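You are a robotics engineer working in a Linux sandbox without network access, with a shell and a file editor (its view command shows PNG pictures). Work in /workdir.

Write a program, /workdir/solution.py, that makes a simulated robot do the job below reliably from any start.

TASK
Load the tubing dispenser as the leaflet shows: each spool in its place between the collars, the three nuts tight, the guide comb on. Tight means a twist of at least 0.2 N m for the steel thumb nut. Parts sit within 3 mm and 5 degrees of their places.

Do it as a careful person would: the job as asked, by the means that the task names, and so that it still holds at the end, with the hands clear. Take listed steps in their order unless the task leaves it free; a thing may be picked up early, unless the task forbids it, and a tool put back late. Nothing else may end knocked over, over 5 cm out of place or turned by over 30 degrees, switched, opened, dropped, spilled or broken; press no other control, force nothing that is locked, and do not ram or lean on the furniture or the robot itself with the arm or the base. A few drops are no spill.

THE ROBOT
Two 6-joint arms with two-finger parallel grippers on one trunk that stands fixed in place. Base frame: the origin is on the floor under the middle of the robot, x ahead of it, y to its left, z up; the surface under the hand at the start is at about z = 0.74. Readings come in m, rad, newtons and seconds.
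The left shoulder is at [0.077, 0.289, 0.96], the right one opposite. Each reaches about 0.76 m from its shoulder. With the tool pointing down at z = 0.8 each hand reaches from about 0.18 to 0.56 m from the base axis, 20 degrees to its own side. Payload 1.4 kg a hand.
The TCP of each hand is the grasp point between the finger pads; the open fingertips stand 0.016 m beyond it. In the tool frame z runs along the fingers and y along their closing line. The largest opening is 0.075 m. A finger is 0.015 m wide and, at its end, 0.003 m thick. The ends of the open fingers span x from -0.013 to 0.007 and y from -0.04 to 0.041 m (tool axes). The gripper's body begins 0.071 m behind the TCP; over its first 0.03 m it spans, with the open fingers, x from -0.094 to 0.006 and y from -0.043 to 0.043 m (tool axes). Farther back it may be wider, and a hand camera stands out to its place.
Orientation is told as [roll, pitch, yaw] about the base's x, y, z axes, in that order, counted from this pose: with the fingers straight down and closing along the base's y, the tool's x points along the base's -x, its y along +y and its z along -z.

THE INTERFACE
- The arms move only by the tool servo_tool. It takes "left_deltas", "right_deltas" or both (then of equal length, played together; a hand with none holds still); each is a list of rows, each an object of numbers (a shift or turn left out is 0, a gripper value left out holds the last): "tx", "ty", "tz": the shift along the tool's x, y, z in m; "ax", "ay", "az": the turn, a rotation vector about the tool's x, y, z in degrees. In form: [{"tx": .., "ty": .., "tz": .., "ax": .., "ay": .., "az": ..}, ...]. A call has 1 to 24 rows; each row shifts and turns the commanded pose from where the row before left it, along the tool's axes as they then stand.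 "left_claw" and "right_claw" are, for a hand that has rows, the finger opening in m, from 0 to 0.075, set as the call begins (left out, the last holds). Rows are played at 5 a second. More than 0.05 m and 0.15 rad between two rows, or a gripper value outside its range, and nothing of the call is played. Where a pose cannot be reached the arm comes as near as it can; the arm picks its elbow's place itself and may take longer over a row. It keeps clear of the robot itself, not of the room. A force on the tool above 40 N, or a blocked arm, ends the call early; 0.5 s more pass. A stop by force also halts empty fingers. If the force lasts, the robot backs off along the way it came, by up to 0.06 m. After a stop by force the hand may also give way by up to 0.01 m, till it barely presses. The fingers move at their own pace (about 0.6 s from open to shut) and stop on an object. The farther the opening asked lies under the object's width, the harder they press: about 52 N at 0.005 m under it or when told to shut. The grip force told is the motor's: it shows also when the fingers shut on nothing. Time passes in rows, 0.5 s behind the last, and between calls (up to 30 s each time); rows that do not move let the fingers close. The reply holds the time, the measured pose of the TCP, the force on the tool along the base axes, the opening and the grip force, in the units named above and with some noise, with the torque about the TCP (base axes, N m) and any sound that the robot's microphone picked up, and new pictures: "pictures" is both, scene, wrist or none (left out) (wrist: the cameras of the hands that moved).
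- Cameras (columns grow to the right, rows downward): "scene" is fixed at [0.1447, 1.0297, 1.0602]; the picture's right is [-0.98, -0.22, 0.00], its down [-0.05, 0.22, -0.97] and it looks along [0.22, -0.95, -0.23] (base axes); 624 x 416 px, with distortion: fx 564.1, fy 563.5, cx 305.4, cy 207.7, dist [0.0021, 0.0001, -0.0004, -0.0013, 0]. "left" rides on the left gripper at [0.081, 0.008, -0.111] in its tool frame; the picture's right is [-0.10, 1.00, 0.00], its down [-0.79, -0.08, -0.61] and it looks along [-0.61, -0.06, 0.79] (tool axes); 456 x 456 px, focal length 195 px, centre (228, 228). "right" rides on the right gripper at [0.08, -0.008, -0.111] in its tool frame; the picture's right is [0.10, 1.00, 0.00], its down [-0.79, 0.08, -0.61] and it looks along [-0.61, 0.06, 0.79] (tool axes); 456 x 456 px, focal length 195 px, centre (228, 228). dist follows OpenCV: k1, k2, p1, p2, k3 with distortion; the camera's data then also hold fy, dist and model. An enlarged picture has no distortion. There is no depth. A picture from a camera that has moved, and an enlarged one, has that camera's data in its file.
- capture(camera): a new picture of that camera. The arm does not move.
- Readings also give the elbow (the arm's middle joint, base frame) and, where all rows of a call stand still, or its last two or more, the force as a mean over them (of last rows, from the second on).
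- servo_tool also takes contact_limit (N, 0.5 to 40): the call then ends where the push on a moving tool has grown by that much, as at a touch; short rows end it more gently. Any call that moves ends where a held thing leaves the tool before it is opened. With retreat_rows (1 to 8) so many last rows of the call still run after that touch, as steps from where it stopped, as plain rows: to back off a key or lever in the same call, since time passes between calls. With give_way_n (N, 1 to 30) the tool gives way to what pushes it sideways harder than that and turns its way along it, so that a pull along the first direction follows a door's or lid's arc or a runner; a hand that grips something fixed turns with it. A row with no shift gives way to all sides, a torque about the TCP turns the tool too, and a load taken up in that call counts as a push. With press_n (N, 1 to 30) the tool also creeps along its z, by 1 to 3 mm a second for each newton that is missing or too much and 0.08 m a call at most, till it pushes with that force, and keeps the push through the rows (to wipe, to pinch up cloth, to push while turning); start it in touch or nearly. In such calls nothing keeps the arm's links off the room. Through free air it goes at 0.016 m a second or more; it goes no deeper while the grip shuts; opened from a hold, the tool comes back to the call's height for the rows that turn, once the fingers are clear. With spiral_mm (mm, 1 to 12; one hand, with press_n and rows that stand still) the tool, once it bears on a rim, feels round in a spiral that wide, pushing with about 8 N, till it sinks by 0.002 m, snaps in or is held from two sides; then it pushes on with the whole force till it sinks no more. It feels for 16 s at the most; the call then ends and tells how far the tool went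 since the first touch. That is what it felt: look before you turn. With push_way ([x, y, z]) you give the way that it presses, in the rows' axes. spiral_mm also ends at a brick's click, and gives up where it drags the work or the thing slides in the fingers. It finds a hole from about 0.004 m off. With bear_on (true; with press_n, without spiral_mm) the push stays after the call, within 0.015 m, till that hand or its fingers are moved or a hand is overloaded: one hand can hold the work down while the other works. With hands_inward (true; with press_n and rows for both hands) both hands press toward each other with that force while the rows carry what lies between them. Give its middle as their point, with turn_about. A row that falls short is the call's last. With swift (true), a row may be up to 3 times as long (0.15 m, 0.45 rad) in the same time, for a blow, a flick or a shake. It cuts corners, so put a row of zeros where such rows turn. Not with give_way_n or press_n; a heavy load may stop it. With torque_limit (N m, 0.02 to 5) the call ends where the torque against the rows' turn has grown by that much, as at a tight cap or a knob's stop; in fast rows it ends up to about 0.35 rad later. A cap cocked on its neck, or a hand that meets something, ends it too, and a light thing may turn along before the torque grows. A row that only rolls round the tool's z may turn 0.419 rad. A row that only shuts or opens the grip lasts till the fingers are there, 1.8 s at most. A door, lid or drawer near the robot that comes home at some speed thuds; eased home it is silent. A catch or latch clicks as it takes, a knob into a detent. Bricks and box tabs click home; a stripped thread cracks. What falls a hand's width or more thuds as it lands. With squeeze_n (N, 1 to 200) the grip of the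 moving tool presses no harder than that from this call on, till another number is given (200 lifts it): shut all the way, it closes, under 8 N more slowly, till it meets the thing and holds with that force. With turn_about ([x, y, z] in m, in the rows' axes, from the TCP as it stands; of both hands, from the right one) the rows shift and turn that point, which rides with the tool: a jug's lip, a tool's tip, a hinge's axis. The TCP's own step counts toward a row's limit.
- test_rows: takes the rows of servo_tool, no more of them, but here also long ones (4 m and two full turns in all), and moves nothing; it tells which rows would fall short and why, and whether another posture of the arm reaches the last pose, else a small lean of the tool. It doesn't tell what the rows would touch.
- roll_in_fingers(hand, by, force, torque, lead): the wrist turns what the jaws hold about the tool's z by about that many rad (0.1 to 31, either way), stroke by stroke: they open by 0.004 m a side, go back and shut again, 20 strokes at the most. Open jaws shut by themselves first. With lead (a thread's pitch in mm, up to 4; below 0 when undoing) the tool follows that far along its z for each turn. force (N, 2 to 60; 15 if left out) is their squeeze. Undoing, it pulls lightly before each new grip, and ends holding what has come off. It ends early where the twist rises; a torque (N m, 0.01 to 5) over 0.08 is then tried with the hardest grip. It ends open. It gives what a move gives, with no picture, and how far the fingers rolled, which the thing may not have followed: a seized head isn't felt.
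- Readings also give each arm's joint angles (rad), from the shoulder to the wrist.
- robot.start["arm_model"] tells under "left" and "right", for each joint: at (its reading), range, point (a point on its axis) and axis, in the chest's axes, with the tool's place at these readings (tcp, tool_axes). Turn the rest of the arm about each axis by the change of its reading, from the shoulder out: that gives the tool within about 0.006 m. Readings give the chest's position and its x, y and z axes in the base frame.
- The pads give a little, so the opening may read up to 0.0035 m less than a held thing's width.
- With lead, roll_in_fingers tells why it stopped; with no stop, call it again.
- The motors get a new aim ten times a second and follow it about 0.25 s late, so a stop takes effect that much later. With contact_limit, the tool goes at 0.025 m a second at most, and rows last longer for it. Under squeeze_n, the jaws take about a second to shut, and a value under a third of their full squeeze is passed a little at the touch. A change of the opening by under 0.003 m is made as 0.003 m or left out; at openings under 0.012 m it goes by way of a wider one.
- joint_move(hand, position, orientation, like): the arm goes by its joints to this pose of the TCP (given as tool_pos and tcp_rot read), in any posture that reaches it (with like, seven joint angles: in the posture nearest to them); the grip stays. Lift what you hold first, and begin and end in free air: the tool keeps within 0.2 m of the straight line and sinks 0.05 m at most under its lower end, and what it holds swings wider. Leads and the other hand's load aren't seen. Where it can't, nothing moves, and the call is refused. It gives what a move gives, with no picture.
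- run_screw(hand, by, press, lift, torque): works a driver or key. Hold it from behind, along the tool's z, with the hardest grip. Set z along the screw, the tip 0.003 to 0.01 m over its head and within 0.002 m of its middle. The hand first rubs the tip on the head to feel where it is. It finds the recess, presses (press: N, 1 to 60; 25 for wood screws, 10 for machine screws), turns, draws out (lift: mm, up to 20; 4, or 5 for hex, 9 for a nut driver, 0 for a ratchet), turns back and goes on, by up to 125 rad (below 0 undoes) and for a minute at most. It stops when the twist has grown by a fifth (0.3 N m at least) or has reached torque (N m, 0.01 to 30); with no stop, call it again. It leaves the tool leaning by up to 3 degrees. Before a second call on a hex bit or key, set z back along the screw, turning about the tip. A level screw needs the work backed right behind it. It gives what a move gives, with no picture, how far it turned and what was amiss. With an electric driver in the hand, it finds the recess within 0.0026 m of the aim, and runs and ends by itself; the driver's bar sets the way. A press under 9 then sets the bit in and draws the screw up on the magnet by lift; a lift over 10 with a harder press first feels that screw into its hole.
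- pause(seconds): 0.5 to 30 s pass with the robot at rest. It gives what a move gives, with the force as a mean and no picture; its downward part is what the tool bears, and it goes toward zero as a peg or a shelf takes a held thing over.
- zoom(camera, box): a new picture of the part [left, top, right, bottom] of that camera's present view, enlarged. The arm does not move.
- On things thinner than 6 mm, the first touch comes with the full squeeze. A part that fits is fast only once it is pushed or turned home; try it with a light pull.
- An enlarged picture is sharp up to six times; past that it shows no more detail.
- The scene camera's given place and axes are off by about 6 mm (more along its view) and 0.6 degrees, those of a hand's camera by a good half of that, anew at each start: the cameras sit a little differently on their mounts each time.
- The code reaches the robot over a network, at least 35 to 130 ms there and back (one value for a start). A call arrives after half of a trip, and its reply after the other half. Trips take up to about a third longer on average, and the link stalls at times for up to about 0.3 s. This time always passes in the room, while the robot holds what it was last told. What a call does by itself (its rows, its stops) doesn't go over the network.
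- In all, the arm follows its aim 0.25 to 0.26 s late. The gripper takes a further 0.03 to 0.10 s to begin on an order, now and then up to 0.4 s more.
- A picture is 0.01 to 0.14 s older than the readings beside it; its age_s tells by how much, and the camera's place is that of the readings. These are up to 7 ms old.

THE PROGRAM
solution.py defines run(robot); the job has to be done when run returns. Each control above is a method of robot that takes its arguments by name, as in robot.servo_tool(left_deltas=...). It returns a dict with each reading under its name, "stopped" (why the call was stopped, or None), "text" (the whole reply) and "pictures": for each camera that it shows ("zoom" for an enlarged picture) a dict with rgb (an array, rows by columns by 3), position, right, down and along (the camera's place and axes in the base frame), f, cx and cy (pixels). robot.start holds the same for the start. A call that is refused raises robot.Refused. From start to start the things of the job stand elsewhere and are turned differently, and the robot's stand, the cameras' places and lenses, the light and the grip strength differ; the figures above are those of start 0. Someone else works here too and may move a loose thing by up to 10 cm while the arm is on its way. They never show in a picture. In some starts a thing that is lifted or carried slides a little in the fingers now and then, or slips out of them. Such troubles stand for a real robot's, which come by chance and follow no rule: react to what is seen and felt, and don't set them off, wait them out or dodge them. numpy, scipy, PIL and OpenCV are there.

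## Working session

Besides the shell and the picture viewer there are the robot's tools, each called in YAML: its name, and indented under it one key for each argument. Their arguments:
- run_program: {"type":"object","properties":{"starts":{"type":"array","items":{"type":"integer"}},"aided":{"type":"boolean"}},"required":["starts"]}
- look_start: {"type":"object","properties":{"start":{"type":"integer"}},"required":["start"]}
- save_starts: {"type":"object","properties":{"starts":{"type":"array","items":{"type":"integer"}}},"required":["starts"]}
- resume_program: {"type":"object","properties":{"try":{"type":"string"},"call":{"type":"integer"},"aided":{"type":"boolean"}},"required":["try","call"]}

Start 0 reads:
clock: 0.0
left_tool_pos: [0.3209, 0.1008, 0.9674]
left_tcp_rot: [0.002, -0.016, -0.005]
left_force: [0.8, 0.1, 0.7]
left_moment: [-0.02, 0.01, 0.0]
left_opening: 0.075
left_grip_force: 0.0
left_joint angles: [0.583, 0.344, 0.0, 1.466, 1.318, 1.581, 0.579]
left_elbow: [0.1509, 0.2401, 1.2078]
right_tool_pos: [0.3058, -0.1359, 0.9672]
right_tcp_rot: [0.016, -0.016, 0.003]
right_force: [-0.3, -0.1, 0.0]
right_moment: [0.01, 0.0, 0.02]
right_opening: 0.075
right_grip_force: 0.0
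right_joint angles: [0.513, 0.215, 0.0, 1.635, 1.271, 1.566, 0.508]
right_elbow: [0.1261, -0.263, 1.2178]
chest position: [0.0001, 0.0001, 0.9599]
chest axes: [[1.0, -0.0002, 0.0], [0.0002, 1.0, 0.0], [0.0, 0.0, 1.0]]
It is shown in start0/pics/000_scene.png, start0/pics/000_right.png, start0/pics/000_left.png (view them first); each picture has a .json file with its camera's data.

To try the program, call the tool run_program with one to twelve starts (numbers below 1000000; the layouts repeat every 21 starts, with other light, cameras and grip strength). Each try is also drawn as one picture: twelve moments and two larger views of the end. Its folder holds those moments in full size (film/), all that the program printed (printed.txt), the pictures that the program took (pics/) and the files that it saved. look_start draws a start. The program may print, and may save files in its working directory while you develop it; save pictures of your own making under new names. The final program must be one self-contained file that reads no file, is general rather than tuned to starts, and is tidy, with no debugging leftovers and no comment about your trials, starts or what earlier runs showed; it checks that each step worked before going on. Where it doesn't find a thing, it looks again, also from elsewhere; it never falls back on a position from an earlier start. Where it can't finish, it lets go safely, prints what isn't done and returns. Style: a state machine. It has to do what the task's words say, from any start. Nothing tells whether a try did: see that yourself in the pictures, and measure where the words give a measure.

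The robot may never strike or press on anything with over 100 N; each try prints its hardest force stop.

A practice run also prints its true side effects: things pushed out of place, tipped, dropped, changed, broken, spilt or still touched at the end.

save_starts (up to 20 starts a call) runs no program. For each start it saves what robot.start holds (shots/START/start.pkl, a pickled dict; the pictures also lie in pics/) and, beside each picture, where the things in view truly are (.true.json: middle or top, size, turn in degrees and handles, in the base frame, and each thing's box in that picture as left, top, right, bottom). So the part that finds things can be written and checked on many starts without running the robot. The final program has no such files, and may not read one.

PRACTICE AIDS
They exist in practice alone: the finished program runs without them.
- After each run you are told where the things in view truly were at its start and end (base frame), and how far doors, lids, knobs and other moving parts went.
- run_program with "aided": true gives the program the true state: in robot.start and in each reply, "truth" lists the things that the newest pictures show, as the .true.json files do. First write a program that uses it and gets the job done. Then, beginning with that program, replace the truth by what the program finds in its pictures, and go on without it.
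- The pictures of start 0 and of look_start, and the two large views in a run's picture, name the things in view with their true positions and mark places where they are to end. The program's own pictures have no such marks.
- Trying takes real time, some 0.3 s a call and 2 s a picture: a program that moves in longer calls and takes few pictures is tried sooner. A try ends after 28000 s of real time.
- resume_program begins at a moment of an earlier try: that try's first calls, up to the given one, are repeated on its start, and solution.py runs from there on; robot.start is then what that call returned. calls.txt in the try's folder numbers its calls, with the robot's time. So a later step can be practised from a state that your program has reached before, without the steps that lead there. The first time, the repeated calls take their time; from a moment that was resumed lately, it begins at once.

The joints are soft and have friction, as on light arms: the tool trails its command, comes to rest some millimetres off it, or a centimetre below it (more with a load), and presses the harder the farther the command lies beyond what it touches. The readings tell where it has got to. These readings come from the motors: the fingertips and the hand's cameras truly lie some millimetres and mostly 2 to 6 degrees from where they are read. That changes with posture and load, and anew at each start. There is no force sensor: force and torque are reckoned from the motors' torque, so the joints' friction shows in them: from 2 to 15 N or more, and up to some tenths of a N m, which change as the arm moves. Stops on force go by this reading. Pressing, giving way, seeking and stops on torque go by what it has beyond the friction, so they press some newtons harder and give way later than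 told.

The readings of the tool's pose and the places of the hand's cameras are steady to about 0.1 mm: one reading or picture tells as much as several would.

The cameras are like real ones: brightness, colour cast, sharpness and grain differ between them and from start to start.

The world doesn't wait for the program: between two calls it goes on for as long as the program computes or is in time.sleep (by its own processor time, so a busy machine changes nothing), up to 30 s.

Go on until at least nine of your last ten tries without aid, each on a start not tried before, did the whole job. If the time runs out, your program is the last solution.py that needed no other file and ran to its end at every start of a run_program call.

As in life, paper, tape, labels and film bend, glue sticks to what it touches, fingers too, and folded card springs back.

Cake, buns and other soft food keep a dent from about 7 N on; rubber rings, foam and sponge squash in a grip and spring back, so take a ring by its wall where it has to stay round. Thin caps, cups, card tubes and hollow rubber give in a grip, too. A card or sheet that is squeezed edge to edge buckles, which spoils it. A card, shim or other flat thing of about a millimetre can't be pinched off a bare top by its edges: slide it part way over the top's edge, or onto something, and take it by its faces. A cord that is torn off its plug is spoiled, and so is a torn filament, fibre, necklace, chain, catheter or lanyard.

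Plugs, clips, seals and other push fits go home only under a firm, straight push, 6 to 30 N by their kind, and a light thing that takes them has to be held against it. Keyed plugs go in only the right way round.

```bash
cd /workdir; ls -laR . | head -50; cat start0/pics/*.json; nproc; free -g; python3 -c "import numpy, scipy, cv2, PIL; print(numpy.__version__, scipy.__version__, cv2.__version__, PIL.__version__)"; python3 --version
```

```text
.:
total 16
drwxr-xr-x  4 agent agent 4096 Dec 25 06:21 .
drwxr-xr-x 22 root  root  4096 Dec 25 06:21 ..
drwxr-xr-x  2 agent agent 4096 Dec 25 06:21 pics
drwxr-xr-x  3 agent agent 4096 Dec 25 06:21 start0

./pics:
total 8
drwxr-xr-x 2 agent agent 4096 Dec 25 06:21 .
drwxr-xr-x 4 agent agent 4096 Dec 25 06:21 ..

./start0:
total 12
drwxr-xr-x 3 agent agent 4096 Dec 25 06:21 .
drwxr-xr-x 4 agent agent 4096 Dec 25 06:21 ..
drwxr-xr-x 2 agent agent 4096 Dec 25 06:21 pics

./start0/pics:
total 1012
drwxr-xr-x 2 agent agent   4096 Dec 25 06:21 .
drwxr-xr-x 3 agent agent   4096 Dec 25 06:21 ..
-rw-r--r-- 1 agent agent    197 Jan  1  1970 000_left.json
-rw-r--r-- 1 agent agent 331315 Jan  1  1970 000_left.png
-rw-r--r-- 1 agent agent    198 Jan  1  1970 000_right.json
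-rw-r--r-- 1 agent agent 300220 Jan  1  1970 000_right.png
-rw-r--r-- 1 agent agent    278 Jan  1  1970 000_scene.json
-rw-r--r-- 1 agent agent 380064 Jan  1  1970 000_scene.png
{"position": [0.2394, 0.1092, 1.0767], "right": [0.1032, 0.9947, 0.005], "down": [0.7765, -0.0837, 0.6245], "along": [0.6216, -0.0606, -0.781], "f": 195.4, "cx": 228.0, "cy": 228.0, "age_s": 0.029}{"position": [0.2236, -0.1456, 1.0758], "right": [-0.1007, 0.9948, 0.0141], "down": [0.7775, 0.0699, 0.625], "along": [0.6208, 0.0739, -0.7805], "f": 195.4, "cx": 228.0, "cy": 228.0, "age_s": 0.024}{"position": [0.1447, 1.0297, 1.0602], "right": [-0.9752, -0.2214, 0.0], "down": [-0.0506, 0.2227, -0.9736], "along": [0.2156, -0.9494, -0.2283], "f": 564.1, "cx": 305.4, "cy": 207.7, "fy": 563.5, "dist": [0.0021, 0.0001, -0.0004, -0.0013, 0], "model": "radial", "age_s": 0.041}2
               total        used        free      shared  buff/cache   available
Mem:               3           0           3           0           0           3
Swap:              0           0           0
2.3.5 1.16.1 4.12.0 12.3.0
Python 3.13.15
```

View /workdir/start0/pics/000_scene.png

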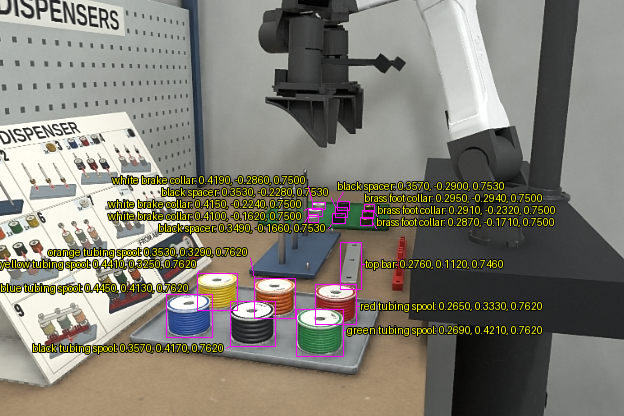

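View /workdir/start0/pics/000_right.png

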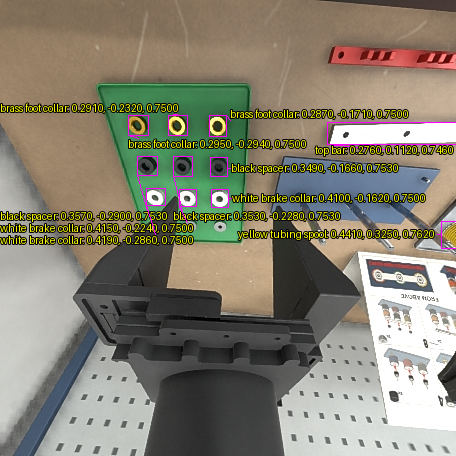

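View /workdir/start0/pics/000_left.png

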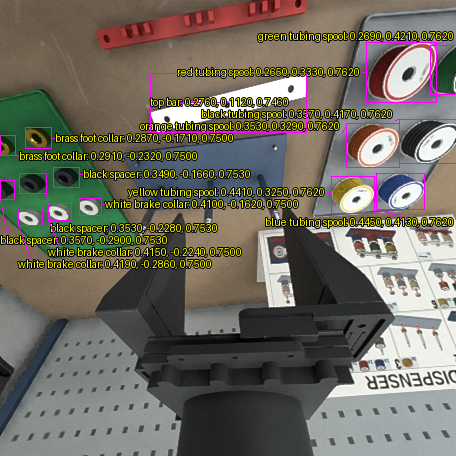

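save_starts:
  starts: [0,1,2,3,4,5,6,7,8,9,10,11,12,13,14,15,16,17,18,19]

```text
shots/0: start.pkl, pics/000_scene.true.json, pics/000_right.true.json, pics/000_left.true.json
shots/1: start.pkl, pics/000_scene.true.json, pics/000_right.true.json, pics/000_left.true.json
shots/2: start.pkl, pics/000_scene.true.json, pics/000_right.true.json, pics/000_left.true.json
shots/3: start.pkl, pics/000_scene.true.json, pics/000_right.true.json, pics/000_left.true.json
shots/4: start.pkl, pics/000_scene.true.json, pics/000_right.true.json, pics/000_left.true.json
shots/5: start.pkl, pics/000_scene.true.json, pics/000_right.true.json, pics/000_left.true.json
shots/6: start.pkl, pics/000_scene.true.json, pics/000_right.true.json, pics/000_left.true.json
shots/7: start.pkl, pics/000_scene.true.json, pics/000_right.true.json, pics/000_left.true.json
shots/8: start.pkl, pics/000_scene.true.json, pics/000_right.true.json, pics/000_left.true.json
shots/9: start.pkl, pics/000_scene.true.json, pics/000_right.true.json, pics/000_left.true.json
shots/10: start.pkl, pics/000_scene.true.json, pics/000_right.true.json, pics/000_left.true.json
shots/11: start.pkl, pics/000_scene.true.json, pics/000_right.true.json, pics/000_left.true.json
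shots/12: start.pkl, pics/000_scene.true.json, pics/000_right.true.json, pics/000_left.true.json
shots/13: start.pkl, pics/000_scene.true.json, pics/000_right.true.json, pics/000_left.true.json
shots/14: start.pkl, pics/000_scene.true.json, pics/000_right.true.json, pics/000_left.true.json
shots/15: start.pkl, pics/000_scene.true.json, pics/000_right.true.json, pics/000_left.true.json
shots/16: start.pkl, pics/000_scene.true.json, pics/000_right.true.json, pics/000_left.true.json
shots/17: start.pkl, pics/000_scene.true.json, pics/000_right.true.json, pics/000_left.true.json
shots/18: start.pkl, pics/000_scene.true.json, pics/000_right.true.json, pics/000_left.true.json
shots/19: start.pkl, pics/000_scene.true.json, pics/000_right.true.json, pics/000_left.true.json
```

```bash
cd /workdir; cat > solution.py <<'EOF'
import numpy as np
from PIL import Image
def run(robot):
    s = robot.start
    for k, v in s.items():
        if k != 'pictures':
            print(k, repr(v))
    print([a for a in dir(robot)])
    r = robot.zoom(camera='scene', box=[0, 110, 210, 390])
    print({k: v for k, v in r.items() if k != 'pictures'})
    print({k: (v if k != 'rgb' else v.shape) for k, v in r['pictures']['zoom'].items()})
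    r = robot.zoom(camera='scene', box=[0, 110, 150, 260])
    r = robot.zoom(camera='scene', box=[0, 240, 150, 390])
    r = robot.zoom(camera='scene', box=[220, 150, 420, 300])
    r = robot.zoom(camera='left', box=[256, 210, 456, 410])
    r = robot.zoom(camera='right', box=[80, 70, 270, 260])
    r = robot.zoom(camera='left', box=[90, 0, 330, 240])
EOF
```

```text
(no output)
```

run_program:
  starts: [0]
  aided: true

```text
start 0: the program ran to its end; ended at 1 s after 7 calls; force stops 0; side effects: none; picture: runs/002_start0/film.png
truly, at the start (base frame, m): brass foot collar middle [0.287, -0.171, 0.75], turned -86.0 degrees; brass foot collar middle [0.291, -0.232, 0.75], turned -86.0 degrees; brass foot collar middle [0.295, -0.294, 0.75], turned -86.0 degrees; black tubing spool middle [0.357, 0.417, 0.762], turned -23.0 degrees; red tubing spool middle [0.265, 0.333, 0.762], turned 177.0 degrees; blue tubing spool middle [0.445, 0.413, 0.762], turned 17.0 degrees; black spacer middle [0.349, -0.166, 0.753], turned -86.0 degrees; black spacer middle [0.353, -0.228, 0.753], turned -86.0 degrees; black spacer middle [0.357, -0.29, 0.753], turned -86.0 degrees; yellow tubing spool middle [0.441, 0.325, 0.762], turned -103.0 degrees; green tubing spool middle [0.269, 0.421, 0.762], turned -63.0 degrees; orange tubing spool middle [0.353, 0.329, 0.762], turned -143.0 degrees; white brake collar middle [0.41, -0.162, 0.75], turned -86.0 degrees; white brake collar middle [0.415, -0.224, 0.75], turned -86.0 degrees; white brake collar middle [0.419, -0.286, 0.75], turned -86.0 degrees; top bar middle [0.276, 0.112, 0.746], turned 95.0 degrees
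truly, at the end (base frame, m): brass foot collar middle [0.287, -0.171, 0.75], turned -86.0 degrees; brass foot collar middle [0.291, -0.232, 0.75], turned -86.0 degrees; brass foot collar middle [0.295, -0.294, 0.75], turned -86.0 degrees; black tubing spool middle [0.357, 0.417, 0.762], turned -23.0 degrees; red tubing spool middle [0.265, 0.333, 0.762], turned 177.0 degrees; blue tubing spool middle [0.445, 0.413, 0.762], turned 17.0 degrees; black spacer middle [0.349, -0.166, 0.753], turned -86.0 degrees; black spacer middle [0.353, -0.228, 0.753], turned -86.0 degrees; black spacer middle [0.357, -0.29, 0.753], turned -86.0 degrees; yellow tubing spool middle [0.441, 0.325, 0.762], turned -103.0 degrees; green tubing spool middle [0.269, 0.421, 0.762], turned -63.0 degrees; orange tubing spool middle [0.353, 0.329, 0.762], turned -143.0 degrees; white brake collar middle [0.41, -0.162, 0.75], turned -86.0 degrees; white brake collar middle [0.415, -0.224, 0.75], turned -86.0 degrees; white brake collar middle [0.419, -0.286, 0.75], turned -86.0 degrees; top bar middle [0.276, 0.112, 0.746], turned 95.0 degrees
0.744, 0.756]}, {'name': 'brass foot collar', 'centre': [0.291, -0.232, 0.75], 'size': [0.026, 0.026, 0.012], 'yaw': -86.0, 'tilt': 0, 'foot_top_z': [0.744, 0.756]}, {'name': 'brass foot collar', 'centre': [0.295, -0.294, 0.75], 'size': [0.026, 0.026, 0.012], 'yaw': -86.0, 'tilt': 0, 'foot_top_z': [0.744, 0.756]}, {'name': 'black tubing spool', 'centre': [0.357, 0.417, 0.762], 'size': [0.056, 0.056, 0.036], 'yaw': -23.0, 'tilt': 0, 'foot_top_z': [0.744, 0.78]}, {'name': 'red tubing spool', 'centre': [0.265, 0.333, 0.762], 'size': [0.056, 0.056, 0.036], 'yaw': 177.0, 'tilt': 0, 'foot_top_z': [0.744, 0.78]}, {'name': 'blue tubing spool', 'centre': [0.445, 0.413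, 0.762], 'size': [0.056, 0.056, 0.036], 'yaw': 17.0, 'tilt': 0, 'foot_top_z': [0.744, 0.78]}, {'name': 'black spacer', 'centre': [0.349, -0.166, 0.753], 'size': [0.028, 0.028, 0.018], 'yaw': -86.0, 'tilt': 0, 'foot_top_z': [0.744, 0.762]}, {'name': 'black spacer', 'centre': [0.353, -0.228, 0.753], 'size': [0.028, 0.028, 0.018], 'yaw': -86.0, 'tilt': 0, 'foot_top_z': [0.744, 0.762]}, {'name': 'black spacer', 'centre': [0.357, -0.29, 0.753], 'size': [0.028, 0.028, 0.018], 'yaw': -86.0, 'tilt': 0, 'foot_top_z': [0.744, 0.762]}, {'name': 'yellow tubing spool', 'centre': [0.441, 0.325, 0.762], 'size': [0.056, 0.056, 0.036], 'yaw': -103.0, 'tilt': 0, 'foot_top_z': [0.744, 0.78]}, {'name': 'green tubing spool', 'centre': [0.269, 0.421, 0.762], 'size': [0.056, 0.056, 0.036], 'yaw': -63.0, 'tilt': 0, 'foot_top_z': [0.744, 0.78]}, {'name': 'orange tubing spool', 'centre': [0.353, 0.329, 0.762], 'size': [0.056, 0.056, 0.036], 'yaw': -143.0, 'tilt': 0, 'foot_top_z': [0.744, 0.78]}, {'name': 'white brake collar', 'centre': [0.41, -0.162, 0.75], 'size': [0.032, 0.032, 0.012], 'yaw': -86.0, 'tilt': 0, 'foot_top_z': [0.744, 0.756]}, {'name': 'white brake collar', 'centre': [0.415, -0.224, 0.75], 'size': [0.032, 0.032, 0.012], 'yaw': -86.0, 'tilt': 0, 'foot_top_z': [0.744, 0.756]}, {'name': 'white brake collar', 'centre': [0.419, -0.286, 0.75], 'size': [0.032, 0.032, 0.012], 'yaw': -86.0, 'tilt': 0, 'foot_top_z': [0.744, 0.756]}, {'name': 'top bar', 'centre': [0.276, 0.112, 0.746], 'size': [0.216, 0.026, 0.012], 'yaw': 95.0, 'tilt': 0, 'foot_top_z': [0.74, 0.752]}]}
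{'position': array([0.1447, 1.0297, 1.0602]), 'right': array([-0.9752, -0.2214,  0.    ]), 'down': array([-0.0506,  0.2227, -0.9736]), 'along': array([ 0.2156, -0.9494, -0.2283]), 'f': 833.2, 'cx': 475.4, 'cy': 144.3, 'age_s': 0.041, 'rgb': (414, 624, 3)}
```

```bash
cd /workdir; ls -R runs/002_start0; cut -c1-2500 runs/002_start0/printed.txt; cat runs/002_start0/calls.txt
```

```text
runs/002_start0:
calls.txt
film
film.png
pics
printed.txt
solution.py

runs/002_start0/film:
00_0s.png
01_0s.png
02_0s.png
03_0s.png
04_0s.png
05_0s.png
06_1s.png
07_1s.png
08_1s.png
09_1s.png
10_1s.png
11_1s.png

runs/002_start0/pics:
000_left.json
000_left.png
000_right.json
000_right.png
000_scene.json
000_scene.png
001_zoom.json
001_zoom.png
002_zoom.json
002_zoom.png
003_zoom.json
003_zoom.png
004_zoom.json
004_zoom.png
005_zoom.json
005_zoom.png
006_zoom.json
006_zoom.png
007_zoom.json
007_zoom.png
stopped None
text 'clock: 0.0\nleft_tool_pos: [0.3209, 0.1008, 0.9674]\nleft_tcp_rot: [0.002, -0.016, -0.005]\nleft_force: [0.8, 0.1, 0.7]\nleft_moment: [-0.02, 0.01, 0.0]\nleft_opening: 0.075\nleft_grip_force: 0.0\nleft_joint angles: [0.583, 0.344, 0.0, 1.466, 1.318, 1.581, 0.579]\nleft_elbow: [0.1509, 0.2401, 1.2078]\nright_tool_pos: [0.3058, -0.1359, 0.9672]\nright_tcp_rot: [0.016, -0.016, 0.003]\nright_force: [-0.3, -0.1, 0.0]\nright_moment: [0.01, 0.0, 0.02]\nright_opening: 0.075\nright_grip_force: 0.0\nright_joint angles: [0.513, 0.215, 0.0, 1.635, 1.271, 1.566, 0.508]\nright_elbow: [0.1261, -0.263, 1.2178]\nchest position: [0.0001, 0.0001, 0.9599]\nchest axes: [[1.0, -0.0002, 0.0], [0.0002, 1.0, 0.0], [0.0, 0.0, 1.0]]'
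clock 0.0
left_tool_pos [0.3209, 0.1008, 0.9674]
left_tcp_rot [0.002, -0.016, -0.005]
left_force [0.8, 0.1, 0.7]
left_moment [-0.02, 0.01, 0.0]
left_opening 0.075
left_grip_force 0.0
left_joint angles [0.583, 0.344, 0.0, 1.466, 1.318, 1.581, 0.579]
left_elbow [0.1509, 0.2401, 1.2078]
right_tool_pos [0.3058, -0.1359, 0.9672]
right_tcp_rot [0.016, -0.016, 0.003]
right_force [-0.3, -0.1, 0.0]
right_moment [0.01, 0.0, 0.02]
right_opening 0.075
right_grip_force 0.0
right_joint angles [0.513, 0.215, 0.0, 1.635, 1.271, 1.566, 0.508]
right_elbow [0.1261, -0.263, 1.2178]
chest position [0.0001, 0.0001, 0.9599]
chest axes [[1.0, -0.0002, 0.0], [0.0002, 1.0, 0.0], [0.0, 0.0, 1.0]]
truth [{'name': 'brass foot collar', 'centre': [0.287, -0.171, 0.75], 'size': [0.026, 0.026, 0.012], 'yaw': -86.0, 'tilt': 0, 'foot_top_z': [0.744, 0.756]}, {'name': 'brass foot collar', 'centre': [0.291, -0.232, 0.75], 'size': [0.026, 0.026, 0.012], 'yaw': -86.0, 'tilt': 0, 'foot_top_z': [0.744, 0.756]}, {'name': 'brass foot collar', 'centre': [0.295, -0.294, 0.75], 'size': [0.026, 0.026, 0.012], 'yaw': -86.0, 'tilt': 0, 'foot_top_z': [0.744, 0.756]}, {'name': 'black tubing spool', 'centre': [0.357, 0.417, 0.762], 'size': [0.056, 0.056, 0.036], 'yaw': -23.0, 'tilt': 0, 'foot_top_z': [0.744, 0.78]}, {'name': 'red tubing spool', 'centre': [0.265, 0.333, 0.762], 'size': [0.056, 0.056, 0.036], 'yaw': 177.0, 'tilt': 0, 'foot_top_z': [0.744, 0.78]}, {'name': 'blue tubing spool', 'centre': [0.445, 0.413, 0.762], 'size': [0.056, 0.056, 0.036], 'yaw': 17.0, 'tilt': 0, 'foot_top_z': [0.744, 0.78]}, {'name': 'black spacer', 'centre': [0.349, -0.166, 0.753], 'size': [0.028, 0.028, 0.018], 'yaw': -86.0, 'tilt': 0, 'foot_top_z': [0.744, 0.762]}, {'name': 'black spacer', 'centre': [0.353, -0.228, 0.753], 'size': [0.028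, 0.028, 0.018], 'yaw': -86.0, 'tilt': 0, 'foot_top_z': [0.744, 0.762]}, {'name': 'black spacer', 'centre': [0.357, -0.29, 0.753], 'size': [0.028, 0.028, 0.018], 'yaw': -86.0, 'tilt': 0, 'foot_top_z': [0.744, 0.762]}, {'name': 'yellow tubing spool', 'centre': [0.441, 0.325, 0.762], 'size': [0.056, 0.056, 0.036], 'yaw': -103.0, 'tilt': 0, 'foot_top_z': [0.744, 0.78]}, {'name': 'green tubing spool', 'centre': [0.269, 0.421, 0.762], 'size': [0.056, 0.056, 0.036], 'yaw': -63.0, 'tilt': 0, 'foot_top_z': [0.744, 0.78]}, {'name': 'orange tubing spool', 'centre': [0.353, 0.329, 0.762], 'size': [0.056, 0.056, 0.036], 'yaw': -143.0, 'tilt': 0, 'foot_top_z': [0.744, 0.78]}, {'name': 'white brake collar', 'centre': [0.41, -0.162, 0.75], 'size': [0.032, 0.032, 0.012], 'yaw': -86.0, 'tilt': 0, 'foot_top_z': [0.744, 0.756]}, {'name': 'white brake collar', 'centre': [0.415, -0.224, 0.75], 'size': [0.032, 0.032, 0.012], 'yaw': -86.0, 'tilt': 0, 'foot_top_z': [0.744, 0.756]}, {'name': 'white brake collar', 'centre': [0.419, -0.286, 0.75], 'size': [0.032, 0.032, 0.012], 'yaw': -86.0, 'tilt': 0, 'foot_top_z': [0.744, 0.756]}, {'name': 'top bar', 'centre': [0.276, 0.112, 0.746], 'size': [0.216, 0.026, 0.012], 'yaw': 95.0, 'tilt': 0, 'foot_top_z': [0.74, 0.752]}]
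arm_model {'left': {'at': [0.58381, 0.34435, 0.0, 1.46677, 1.31842, 1.58162, 0.57945], 'range': [[-2.58309, 3.01942], [-1.53589, 2.05949], [0.0, 0.0], [0.03491, 3.05433], [-1.53589, 1.53589], [0.03491, 3.10669], [-2.05949, 2.05949]], 'point': [[0.06, 0.3, -0.0409], [0.0767, 0.289, 0.0], [0.0767, 0.289, 0.0], [0.1511, 0.2398, 0.2485], [0.3615, 0.1008, 0.2485], [0.3952, 0.0785, 0.1749], [0.3628, 0.1004, 0.1392]], 'axis': [[0.0, 0.0, -1.0], [0.5512, 0.8344, 0.0], [0.0, 0.0, 0.0], [0.5512, 0.8344, 0.0], [0.5512, 0.8344, 0.0], [0.8343, -0.5511, 0.0121], [-0.0161, -0.0024, 0.9999]], 'slides': [False, False, False, False, False, False, False], 'tcp': [0.321, 0.1009, 0.0075], 'tool_axes': [[-0.9999, 0.0043, -0.0161], [0.0042, 1.0, 0.0024], [0.0161, 0.0024, -0.9999]]}, 'right': {'at': [0.51243, 0.21502, 0.0, 1.63468, 1.27147, 1.56504, 0.50807], 'range': [[-2.58309, 3.01942], [-1.53589, 2.05949], [0.0, 0.0], [0.03491, 3.05433], [-1.53589, 1.53589], [0.03491, 3.10669], [-2.05949, 2.05949]], 'point': [[0.06, -0.3, -0.0409], [0.0774, -0.2902, 0.0], [0.0774, -0.2902, 0.0], [0.1265, -0.2625, 0.2579], [0.3462, -0.139, 0.2481], [0.382, -0.1189, 0.175], [0.3481, -0.1377, 0.1389]], 'axis': [[0.0, 0.0, 1.0], [-0.4902, 0.8716, 0.0], [0.0, 0.0, 0.0], [-0.4902, 0.8716, 0.0], [-0.4902, 0.8716, 0.0], [-0.8714, -0.4901, -0.0204], [0.015, 0.015, -0.9998]], 'slides': [False, False, False, False, False, False, False], 'tcp': [0.306, -0.136, 0.0072], 'tool_axes': [[-0.9999, -0.0043, -0.0151], [-0.0045, 0.9999, 0.0149], [0.015, 0.015, -0.9998]]}}
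['Refused', '__class__', '__delattr__', '__dict__', '__dir__', '__doc__', '__eq__', '__firstlineno__', '__format__', '__ge__', '__getattr__', '__getattribute__', '__getstate__', '__gt__', '__hash__', '__init__', '__init_subclass__', '__le__', '__lt__', '__module__', '__ne__', '__new__', '__reduce__', '__reduce_ex__', '__repr__', '__setattr__', '__sizeof__', '__static_attributes__', '__str__', '__subclasshook__', '__weakref__', '_answer', '_n', 'start']
{'stopped': None, 'text': '1.48 times; it has an f, cx and cy of its own', '1.48 times; it has an f, cx and cy of its own': '', 'truth': [{'name': 'brass foot collar', 'centre': [0.287, -0.171, 0.75], 'size': [0.026, 0.026, 0.012], 'yaw': -86.0, 'tilt': 0, 'foot_top_z': [0.744, 0.756]}, {'name': 'brass foot collar', 'centre': [0.291, -0.232, 0.75], 'size': [0.026, 0.026, 0.012], 'yaw': -86.0, 'tilt': 0, 'foot_top_z': [0.744, 0.756]}, {'name': 'brass foot collar', 'centre': [0.295, -0.294, 0.75], 'size': [0.026, 0.026, 0.012], 'yaw': -86.0, 'tilt': 0, 'foot_top_z': [0.744, 0.756]}, {'name': 'black tubing spool', 'centre': [0.357, 0.417, 0.762], 'size': [0.056, 0.056, 0.036], 'yaw': -23.0, 'tilt': 0, 'foot_top_z': [0.744, 0.78]}, {'name': 'red tubing spool', 'centre': [0.265, 0.333, 0.762], 'size': [0.056, 0.056, 0.036], 'yaw': 177.0, 'tilt': 0, 'foot_top_z': [0.744, 0.78]}, {'name': 'blue tubing spool', 'centre': [0.445, 0.413, 0.762], 'size': [0.056, 0.056, 0.036], 'yaw': 17.0, 'tilt': 0, 'foot_top_z': [0.744, 0.78]}, {'name': 'black spacer', 'centre': [0.349, -0.166, 0.753], 'size': [0.028, 0.028, 0.018], 'yaw': -86.0, 'tilt': 0, 'foot_top_z': [0.744, 0.762]}, {'name': 'black spacer', 'centre': [0.353, -0.228, 0.753], 'size': [0.028, 0.028, 0.018], 'yaw': -86.0, 'tilt': 0, 'foot_top_z': [0.744, 0.762]}, {'name': 'black spacer',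 'centre': [0.357, -0.29, 0.753], 'size': [0.028, 0.028, 0.018], 'yaw': -86.0, 'tilt': 0, 'foot_top_z': [0.744, 0.762]}, {'name': 'yellow tubing spool', 'centre': [0.441, 0.325, 0.762], 'size': [0.056, 0.056, 0.036], 'yaw': -103.0, 'tilt': 0, 'foot_top_z': [0.744, 0.78]}, {'name': 'green tubing spool', 'centre': [0.269, 0.421, 0.762], 'size': [0.056, 0.056, 0.036], 'yaw': -63.0, 'tilt': 0, 'foot_top_z': [0.744, 0.78]}, {'name': 'orange tubing spool', 'centre': [0.353, 0.329, 0.762], 'size': [0.056, 0.056, 0.036], 'yaw': -143.0, 'tilt': 0, 'foot_top_z': [0.744, 0.78]}, {'name': 'white brake collar', 'centre': [0.41, -0.162, 0.75], 'size': [0.032, 0.032, 0.012], 'yaw': -86.0, 'tilt': 0, 'foot_top_z': [0.744, 0.756]}, {'name': 'white brake collar', 'centre': [0.415, -0.224, 0.75], 'size': [0.032, 0.032, 0.012], 'yaw': -86.0, 'tilt': 0, 'foot_top_z': [0.744, 0.756]}, {'name': 'white brake collar', 'centre': [0.419, -0.286, 0.75], 'size': [0.032, 0.032, 0.012], 'yaw': -86.0, 'tilt': 0, 'foot_top_z': [0.744, 0.756]}, {'name': 'top bar', 'centre': [0.276, 0.112, 0.746], 'size': [0.216, 0.026, 0.012], 'yaw': 95.0, 'tilt': 0, 'foot_top_z': [
{'position': array([0.1447, 1.0297, 1.0602]), 'right': array([-0.9752, -0.2214,  0.    ]), 'down': array([-0.0506,  0.2227, -0.9736]), 'along': array([ 0.2156, -0.9494, -0.2283]), 'f': 833.2, 'cx': 475.4, 'cy': 144.3, 'age_s': 0.041, 'rgb': (414, 624, 3)}
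1 0.1 s zoom
2 0.3 s zoom
3 0.4 s zoom
4 0.6 s zoom
5 0.7 s zoom
6 0.9 s zoom
7 1.0 s zoom
```

View /workdir/runs/002_start0/pics/002_zoom.png

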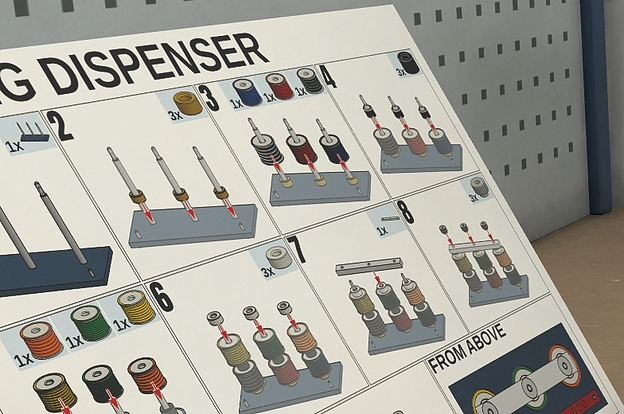

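View /workdir/runs/002_start0/pics/003_zoom.png

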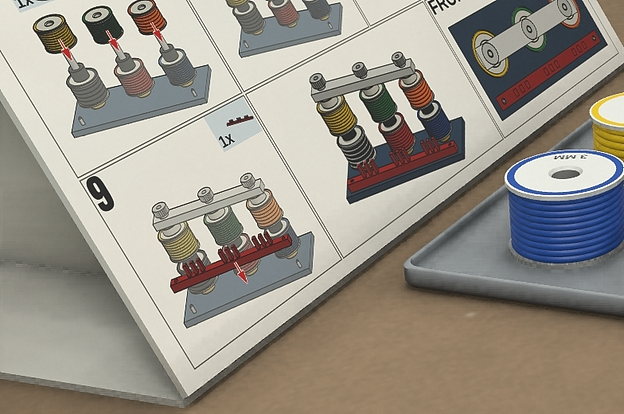

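View /workdir/runs/002_start0/pics/004_zoom.png

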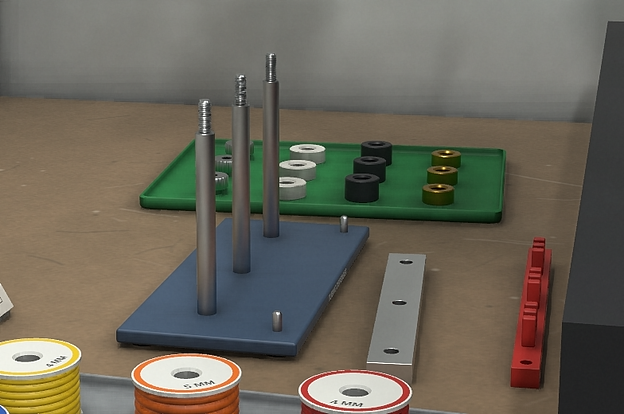

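View /workdir/runs/002_start0/pics/005_zoom.png

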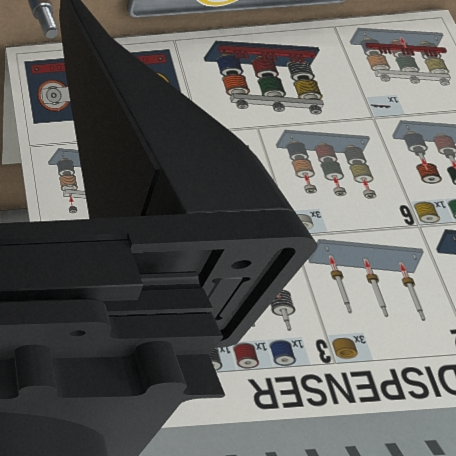

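View /workdir/runs/002_start0/pics/006_zoom.png

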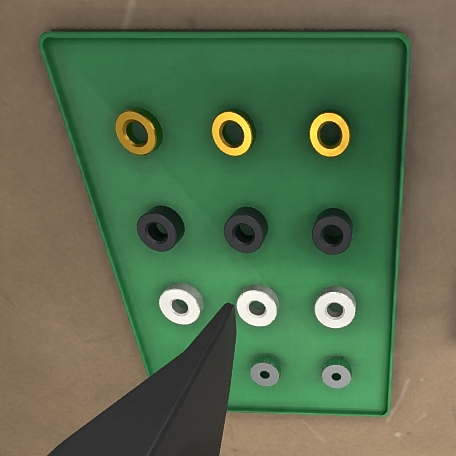

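View /workdir/runs/002_start0/film.png

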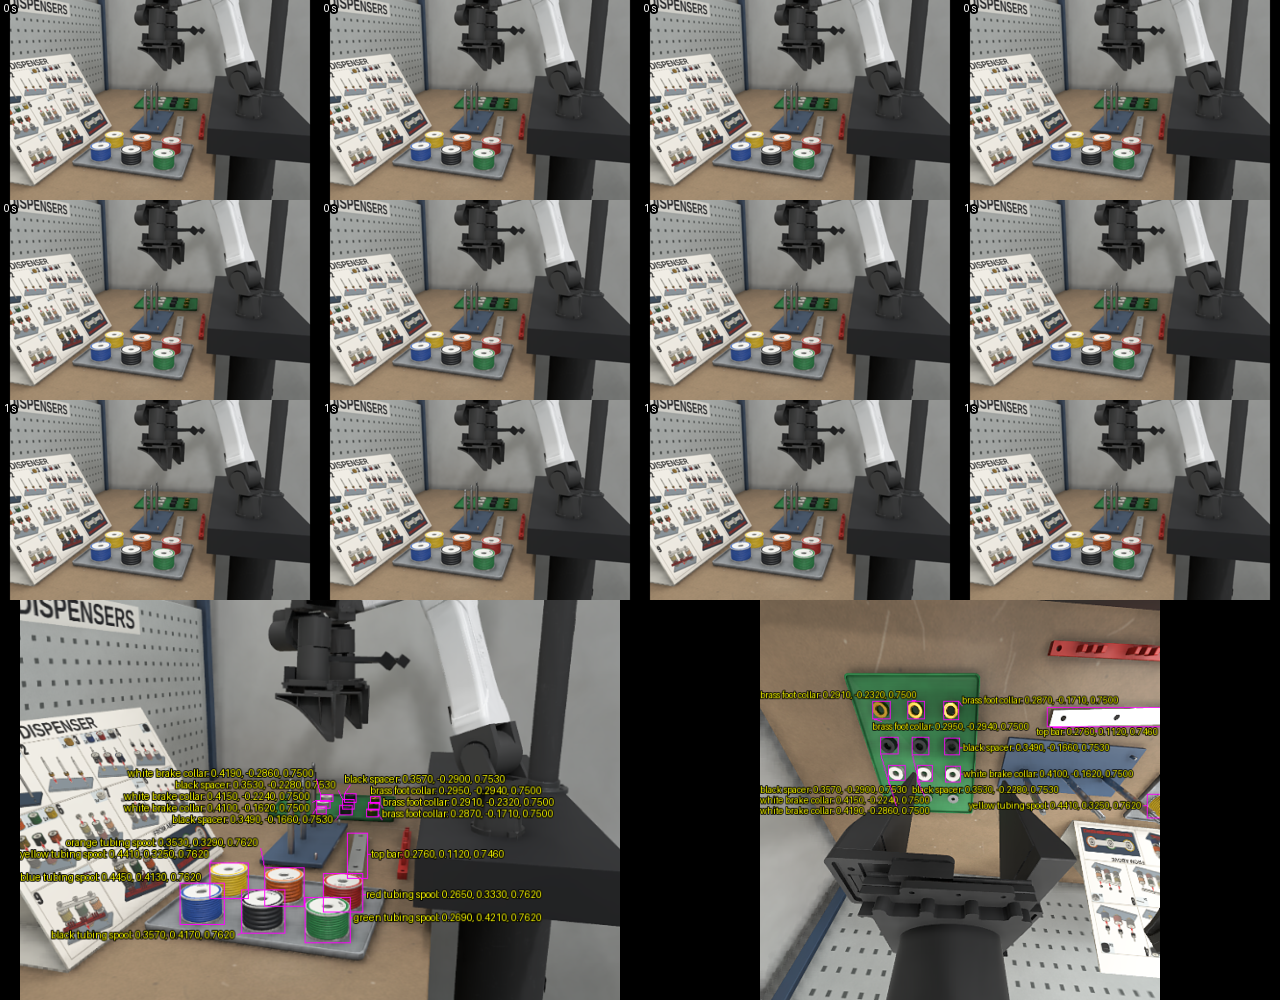

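```bash
cd /workdir; ls shots/1 shots/1/pics; cat shots/1/pics/000_left.true.json | head -c 1500; echo; mkdir -p tmp; python3 - <<'EOF'
import pickle, numpy as np
from PIL import Image
ims=[]
for s in range(20):
    d=pickle.load(open(f'shots/{s}/start.pkl','rb'))
    print(s, d['left_tool_pos'], d['right_tool_pos'], d['chest position'], {k:(v['rgb'].shape, np.round(v['position'],3).tolist(), v['f']) for k,v in d['pictures'].items()})
    ims.append(d)
for g in range(2):
    W=Image.new('RGB',(624*3,416*4))
    for i in range(10):
        W.paste(Image.fromarray(ims[g*10+i]['pictures']['scene']['rgb']),((i%3)*624,(i//3)*416))
    W.save(f'tmp/scenes{g}.png')
EOF
```

```text
shots/1:
pics
start.pkl

shots/1/pics:
000_left.json
000_left.png
000_left.true.json
000_right.json
000_right.png
000_right.true.json
000_scene.json
000_scene.png
000_scene.true.json
{"time_s": 0.0, "things": [{"name": "brass foot collar", "centre": [0.385, -0.141, 0.75], "size": [0.026, 0.026, 0.012], "yaw": -98.0, "tilt": 0, "foot_top_z": [0.744, 0.756], "box": [106, 201, 121, 214]}, {"name": "brass foot collar", "centre": [0.376, -0.202, 0.75], "size": [0.026, 0.026, 0.012], "yaw": -98.0, "tilt": 0, "foot_top_z": [0.744, 0.756], "box": [75, 200, 91, 213]}, {"name": "brass foot collar", "centre": [0.367, -0.264, 0.75], "size": [0.026, 0.026, 0.012], "yaw": -98.0, "tilt": 0, "foot_top_z": [0.744, 0.756], "box": [43, 198, 61, 212]}, {"name": "black tubing spool", "centre": [0.392, 0.416, 0.762], "size": [0.056, 0.056, 0.036], "yaw": 4.0, "tilt": 0, "foot_top_z": [0.744, 0.78], "box": [357, 177, 397, 209]}, {"name": "red tubing spool", "centre": [0.347, 0.3, 0.762], "size": [0.056, 0.056, 0.036], "yaw": -156.0, "tilt": 0, "foot_top_z": [0.744, 0.78], "box": [308, 160, 345, 194]}, {"name": "blue tubing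 spool", "centre": [0.472, 0.451, 0.762], "size": [0.056, 0.056, 0.036], "yaw": 44.0, "tilt": 0, "foot_top_z": [0.744, 0.78], "box": [360, 208, 396, 237]}, {"name": "black spacer", "centre": [0.446, -0.15, 0.753], "size": [0.028, 0.028, 0.018], "yaw": -98.0, "tilt": 0, "foot_top_z": [0.744, 0.762], "box": [112, 224, 128, 238]}, {"name": "black spacer", "centre": [0.437, -0.211, 0.753], "size": [0.028, 0.028, 0.018], "yaw": -98.0, "tilt": 0, "foot_top_z": [0.744, 0.762], "box": [84, 223, 101, 237]}, {"name": "black spacer", "centre": [0.428, -0.273, 0.753], "si
0 [0.3209, 0.1008, 0.9674] [0.3058, -0.1359, 0.9672] [0.0001, 0.0001, 0.9599] {'scene': ((416, 624, 3), [0.145, 1.03, 1.06], 564.1), 'right': ((456, 456, 3), [0.224, -0.146, 1.076], 195.4), 'left': ((456, 456, 3), [0.239, 0.109, 1.077], 195.4)}
1 [0.253, 0.0983, 1.0113] [0.3457, -0.1923, 0.9671] [-0.0001, -0.0001, 0.9598] {'scene': ((416, 624, 3), [0.198, 0.934, 1.24], 533.6), 'right': ((456, 456, 3), [0.264, -0.203, 1.075], 195.4), 'left': ((456, 456, 3), [0.172, 0.109, 1.122], 195.4)}
2 [0.2859, 0.4226, 0.9642] [0.2306, -0.5019, 0.9658] [0.0002, -0.0, 0.9601] {'scene': ((416, 624, 3), [0.128, 1.244, 1.184], 564.1), 'right': ((456, 456, 3), [0.152, -0.508, 1.077], 195.4), 'left': ((456, 456, 3), [0.206, 0.43, 1.076], 195.4)}
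3 [0.2996, 0.1401, 0.9668] [0.2676, -0.0621, 0.9672] [-0.0001, -0.0, 0.9601] {'scene': ((416, 624, 3), [-0.038, 0.98, 1.3], 564.1), 'right': ((456, 456, 3), [0.186, -0.07, 1.076], 195.4), 'left': ((456, 456, 3), [0.22, 0.148, 1.078], 195.4)}
4 [0.2673, 0.0538, 0.9673] [0.3137, -0.2402, 0.9664] [-0.0001, 0.0001, 0.9599] {'scene': ((416, 624, 3), [-0.074, 0.831, 1.231], 535.9), 'right': ((456, 456, 3), [0.233, -0.249, 1.076], 195.4), 'left': ((456, 456, 3), [0.187, 0.064, 1.078], 195.4)}
5 [0.3213, 0.0978, 0.9674] [0.2269, -0.499, 0.9656] [0.0, 0.0001, 0.96] {'scene': ((416, 624, 3), [0.119, 1.241, 1.204], 564.1), 'right': ((456, 456, 3), [0.148, -0.505, 1.077], 195.4), 'left': ((456, 456, 3), [0.238, 0.107, 1.077], 195.4)}
6 [0.297, 0.151, 1.0129] [0.2575, -0.0901, 0.9987] [0.0001, -0.0001, 0.96] {'scene': ((416, 624, 3), [-0.022, 0.93, 1.164], 564.1), 'right': ((456, 456, 3), [0.177, -0.1, 1.109], 195.4), 'left': ((456, 456, 3), [0.216, 0.159, 1.123], 195.4)}
7 [0.2678, 0.0446, 0.9683] [0.3331, -0.3444, 0.9667] [-0.0001, 0.0, 0.9599] {'scene': ((416, 624, 3), [0.172, 0.029, 1.829], 497.0), 'right': ((456, 456, 3), [0.253, -0.352, 1.076], 195.4), 'left': ((456, 456, 3), [0.188, 0.05, 1.079], 195.4)}
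8 [0.2854, 0.4228, 0.9637] [0.3138, -0.2395, 1.0101] [0.0001, 0.0, 0.9601] {'scene': ((416, 624, 3), [-0.11, 1.207, 1.145], 564.1), 'right': ((456, 456, 3), [0.232, -0.249, 1.119], 195.4), 'left': ((456, 456, 3), [0.208, 0.43, 1.076], 195.4)}
9 [0.2564, 0.0991, 1.0201] [0.3077, -0.1342, 0.9913] [0.0001, 0.0001, 0.96] {'scene': ((416, 624, 3), [-0.154, 0.741, 1.288], 564.1), 'right': ((456, 456, 3), [0.226, -0.143, 1.1], 195.4), 'left': ((456, 456, 3), [0.174, 0.108, 1.13], 195.4)}
10 [0.3192, 0.1054, 0.9668] [0.2284, -0.4976, 0.9657] [0.0001, -0.0001, 0.9601] {'scene': ((416, 624, 3), [-0.13, 1.122, 1.258], 564.1), 'right': ((456, 456, 3), [0.149, -0.506, 1.076], 195.4), 'left': ((456, 456, 3), [0.238, 0.113, 1.076], 195.4)}
11 [0.2811, 0.4336, 0.9655] [0.3333, -0.2152, 0.9661] [-0.0001, 0.0002, 0.96] {'scene': ((416, 624, 3), [-0.027, 1.209, 1.173], 564.1), 'right': ((456, 456, 3), [0.251, -0.222, 1.076], 195.4), 'left': ((456, 456, 3), [0.202, 0.439, 1.077], 195.4)}
12 [0.317, 0.1067, 0.9677] [0.2995, -0.1471, 0.9668] [0.0, -0.0001, 0.9601] {'scene': ((416, 624, 3), [-0.067, 1.17, 1.196], 564.1), 'right': ((456, 456, 3), [0.218, -0.156, 1.076], 195.4), 'left': ((456, 456, 3), [0.236, 0.116, 1.077], 195.4)}
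13 [0.3052, 0.1262, 0.9699] [0.2968, -0.1521, 1.0304] [0.0001, -0.0001, 0.9601] {'scene': ((416, 624, 3), [0.214, 0.926, 1.222], 553.1), 'right': ((456, 456, 3), [0.215, -0.162, 1.139], 195.4), 'left': ((456, 456, 3), [0.226, 0.134, 1.081], 195.4)}
14 [0.2773, 0.4434, 0.995] [0.3497, -0.1902, 0.9671] [0.0, 0.0001, 0.9599] {'scene': ((416, 624, 3), [-0.197, 0.781, 1.223], 548.2), 'right': ((456, 456, 3), [0.267, -0.197, 1.076], 195.4), 'left': ((456, 456, 3), [0.198, 0.448, 1.107], 195.4)}
15 [0.3054, 0.1423, 0.9671] [0.2874, -0.1701, 0.9975] [0.0001, 0.0001, 0.9599] {'scene': ((416, 624, 3), [0.271, 1.032, 1.292], 533.6), 'right': ((456, 456, 3), [0.206, -0.179, 1.107], 195.4), 'left': ((456, 456, 3), [0.223, 0.151, 1.076], 195.4)}
16 [0.3203, 0.1061, 0.9675] [0.2355, -0.4929, 1.0201] [-0.0001, -0.0001, 0.9598] {'scene': ((416, 624, 3), [-0.111, 1.152, 1.176], 564.1), 'right': ((456, 456, 3), [0.155, -0.5, 1.13], 195.4), 'left': ((456, 456, 3), [0.238, 0.115, 1.077], 195.4)}
17 [0.322, 0.0971, 0.9669] [0.2266, -0.5018, 0.9959] [0.0001, -0.0, 0.9601] {'scene': ((416, 624, 3), [0.212, 0.865, 1.196], 510.7), 'right': ((456, 456, 3), [0.146, -0.508, 1.106], 195.4), 'left': ((456, 456, 3), [0.239, 0.105, 1.075], 195.4)}
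18 [0.2763, 0.438, 1.0023] [0.3716, -0.1974, 0.9658] [0.0002, 0.0001, 0.96] {'scene': ((416, 624, 3), [0.126, 0.942, 1.064], 534.5), 'right': ((456, 456, 3), [0.289, -0.205, 1.074], 195.4), 'left': ((456, 456, 3), [0.198, 0.445, 1.114], 195.4)}
19 [0.2867, 0.1758, 1.0265] [0.2671, -0.0685, 0.9674] [0.0, 0.0001, 0.96] {'scene': ((416, 624, 3), [-0.05, 1.32, 1.4], 564.1), 'right': ((456, 456, 3), [0.185, -0.077, 1.076], 195.4), 'left': ((456, 456, 3), [0.205, 0.184, 1.136], 195.4)}
```

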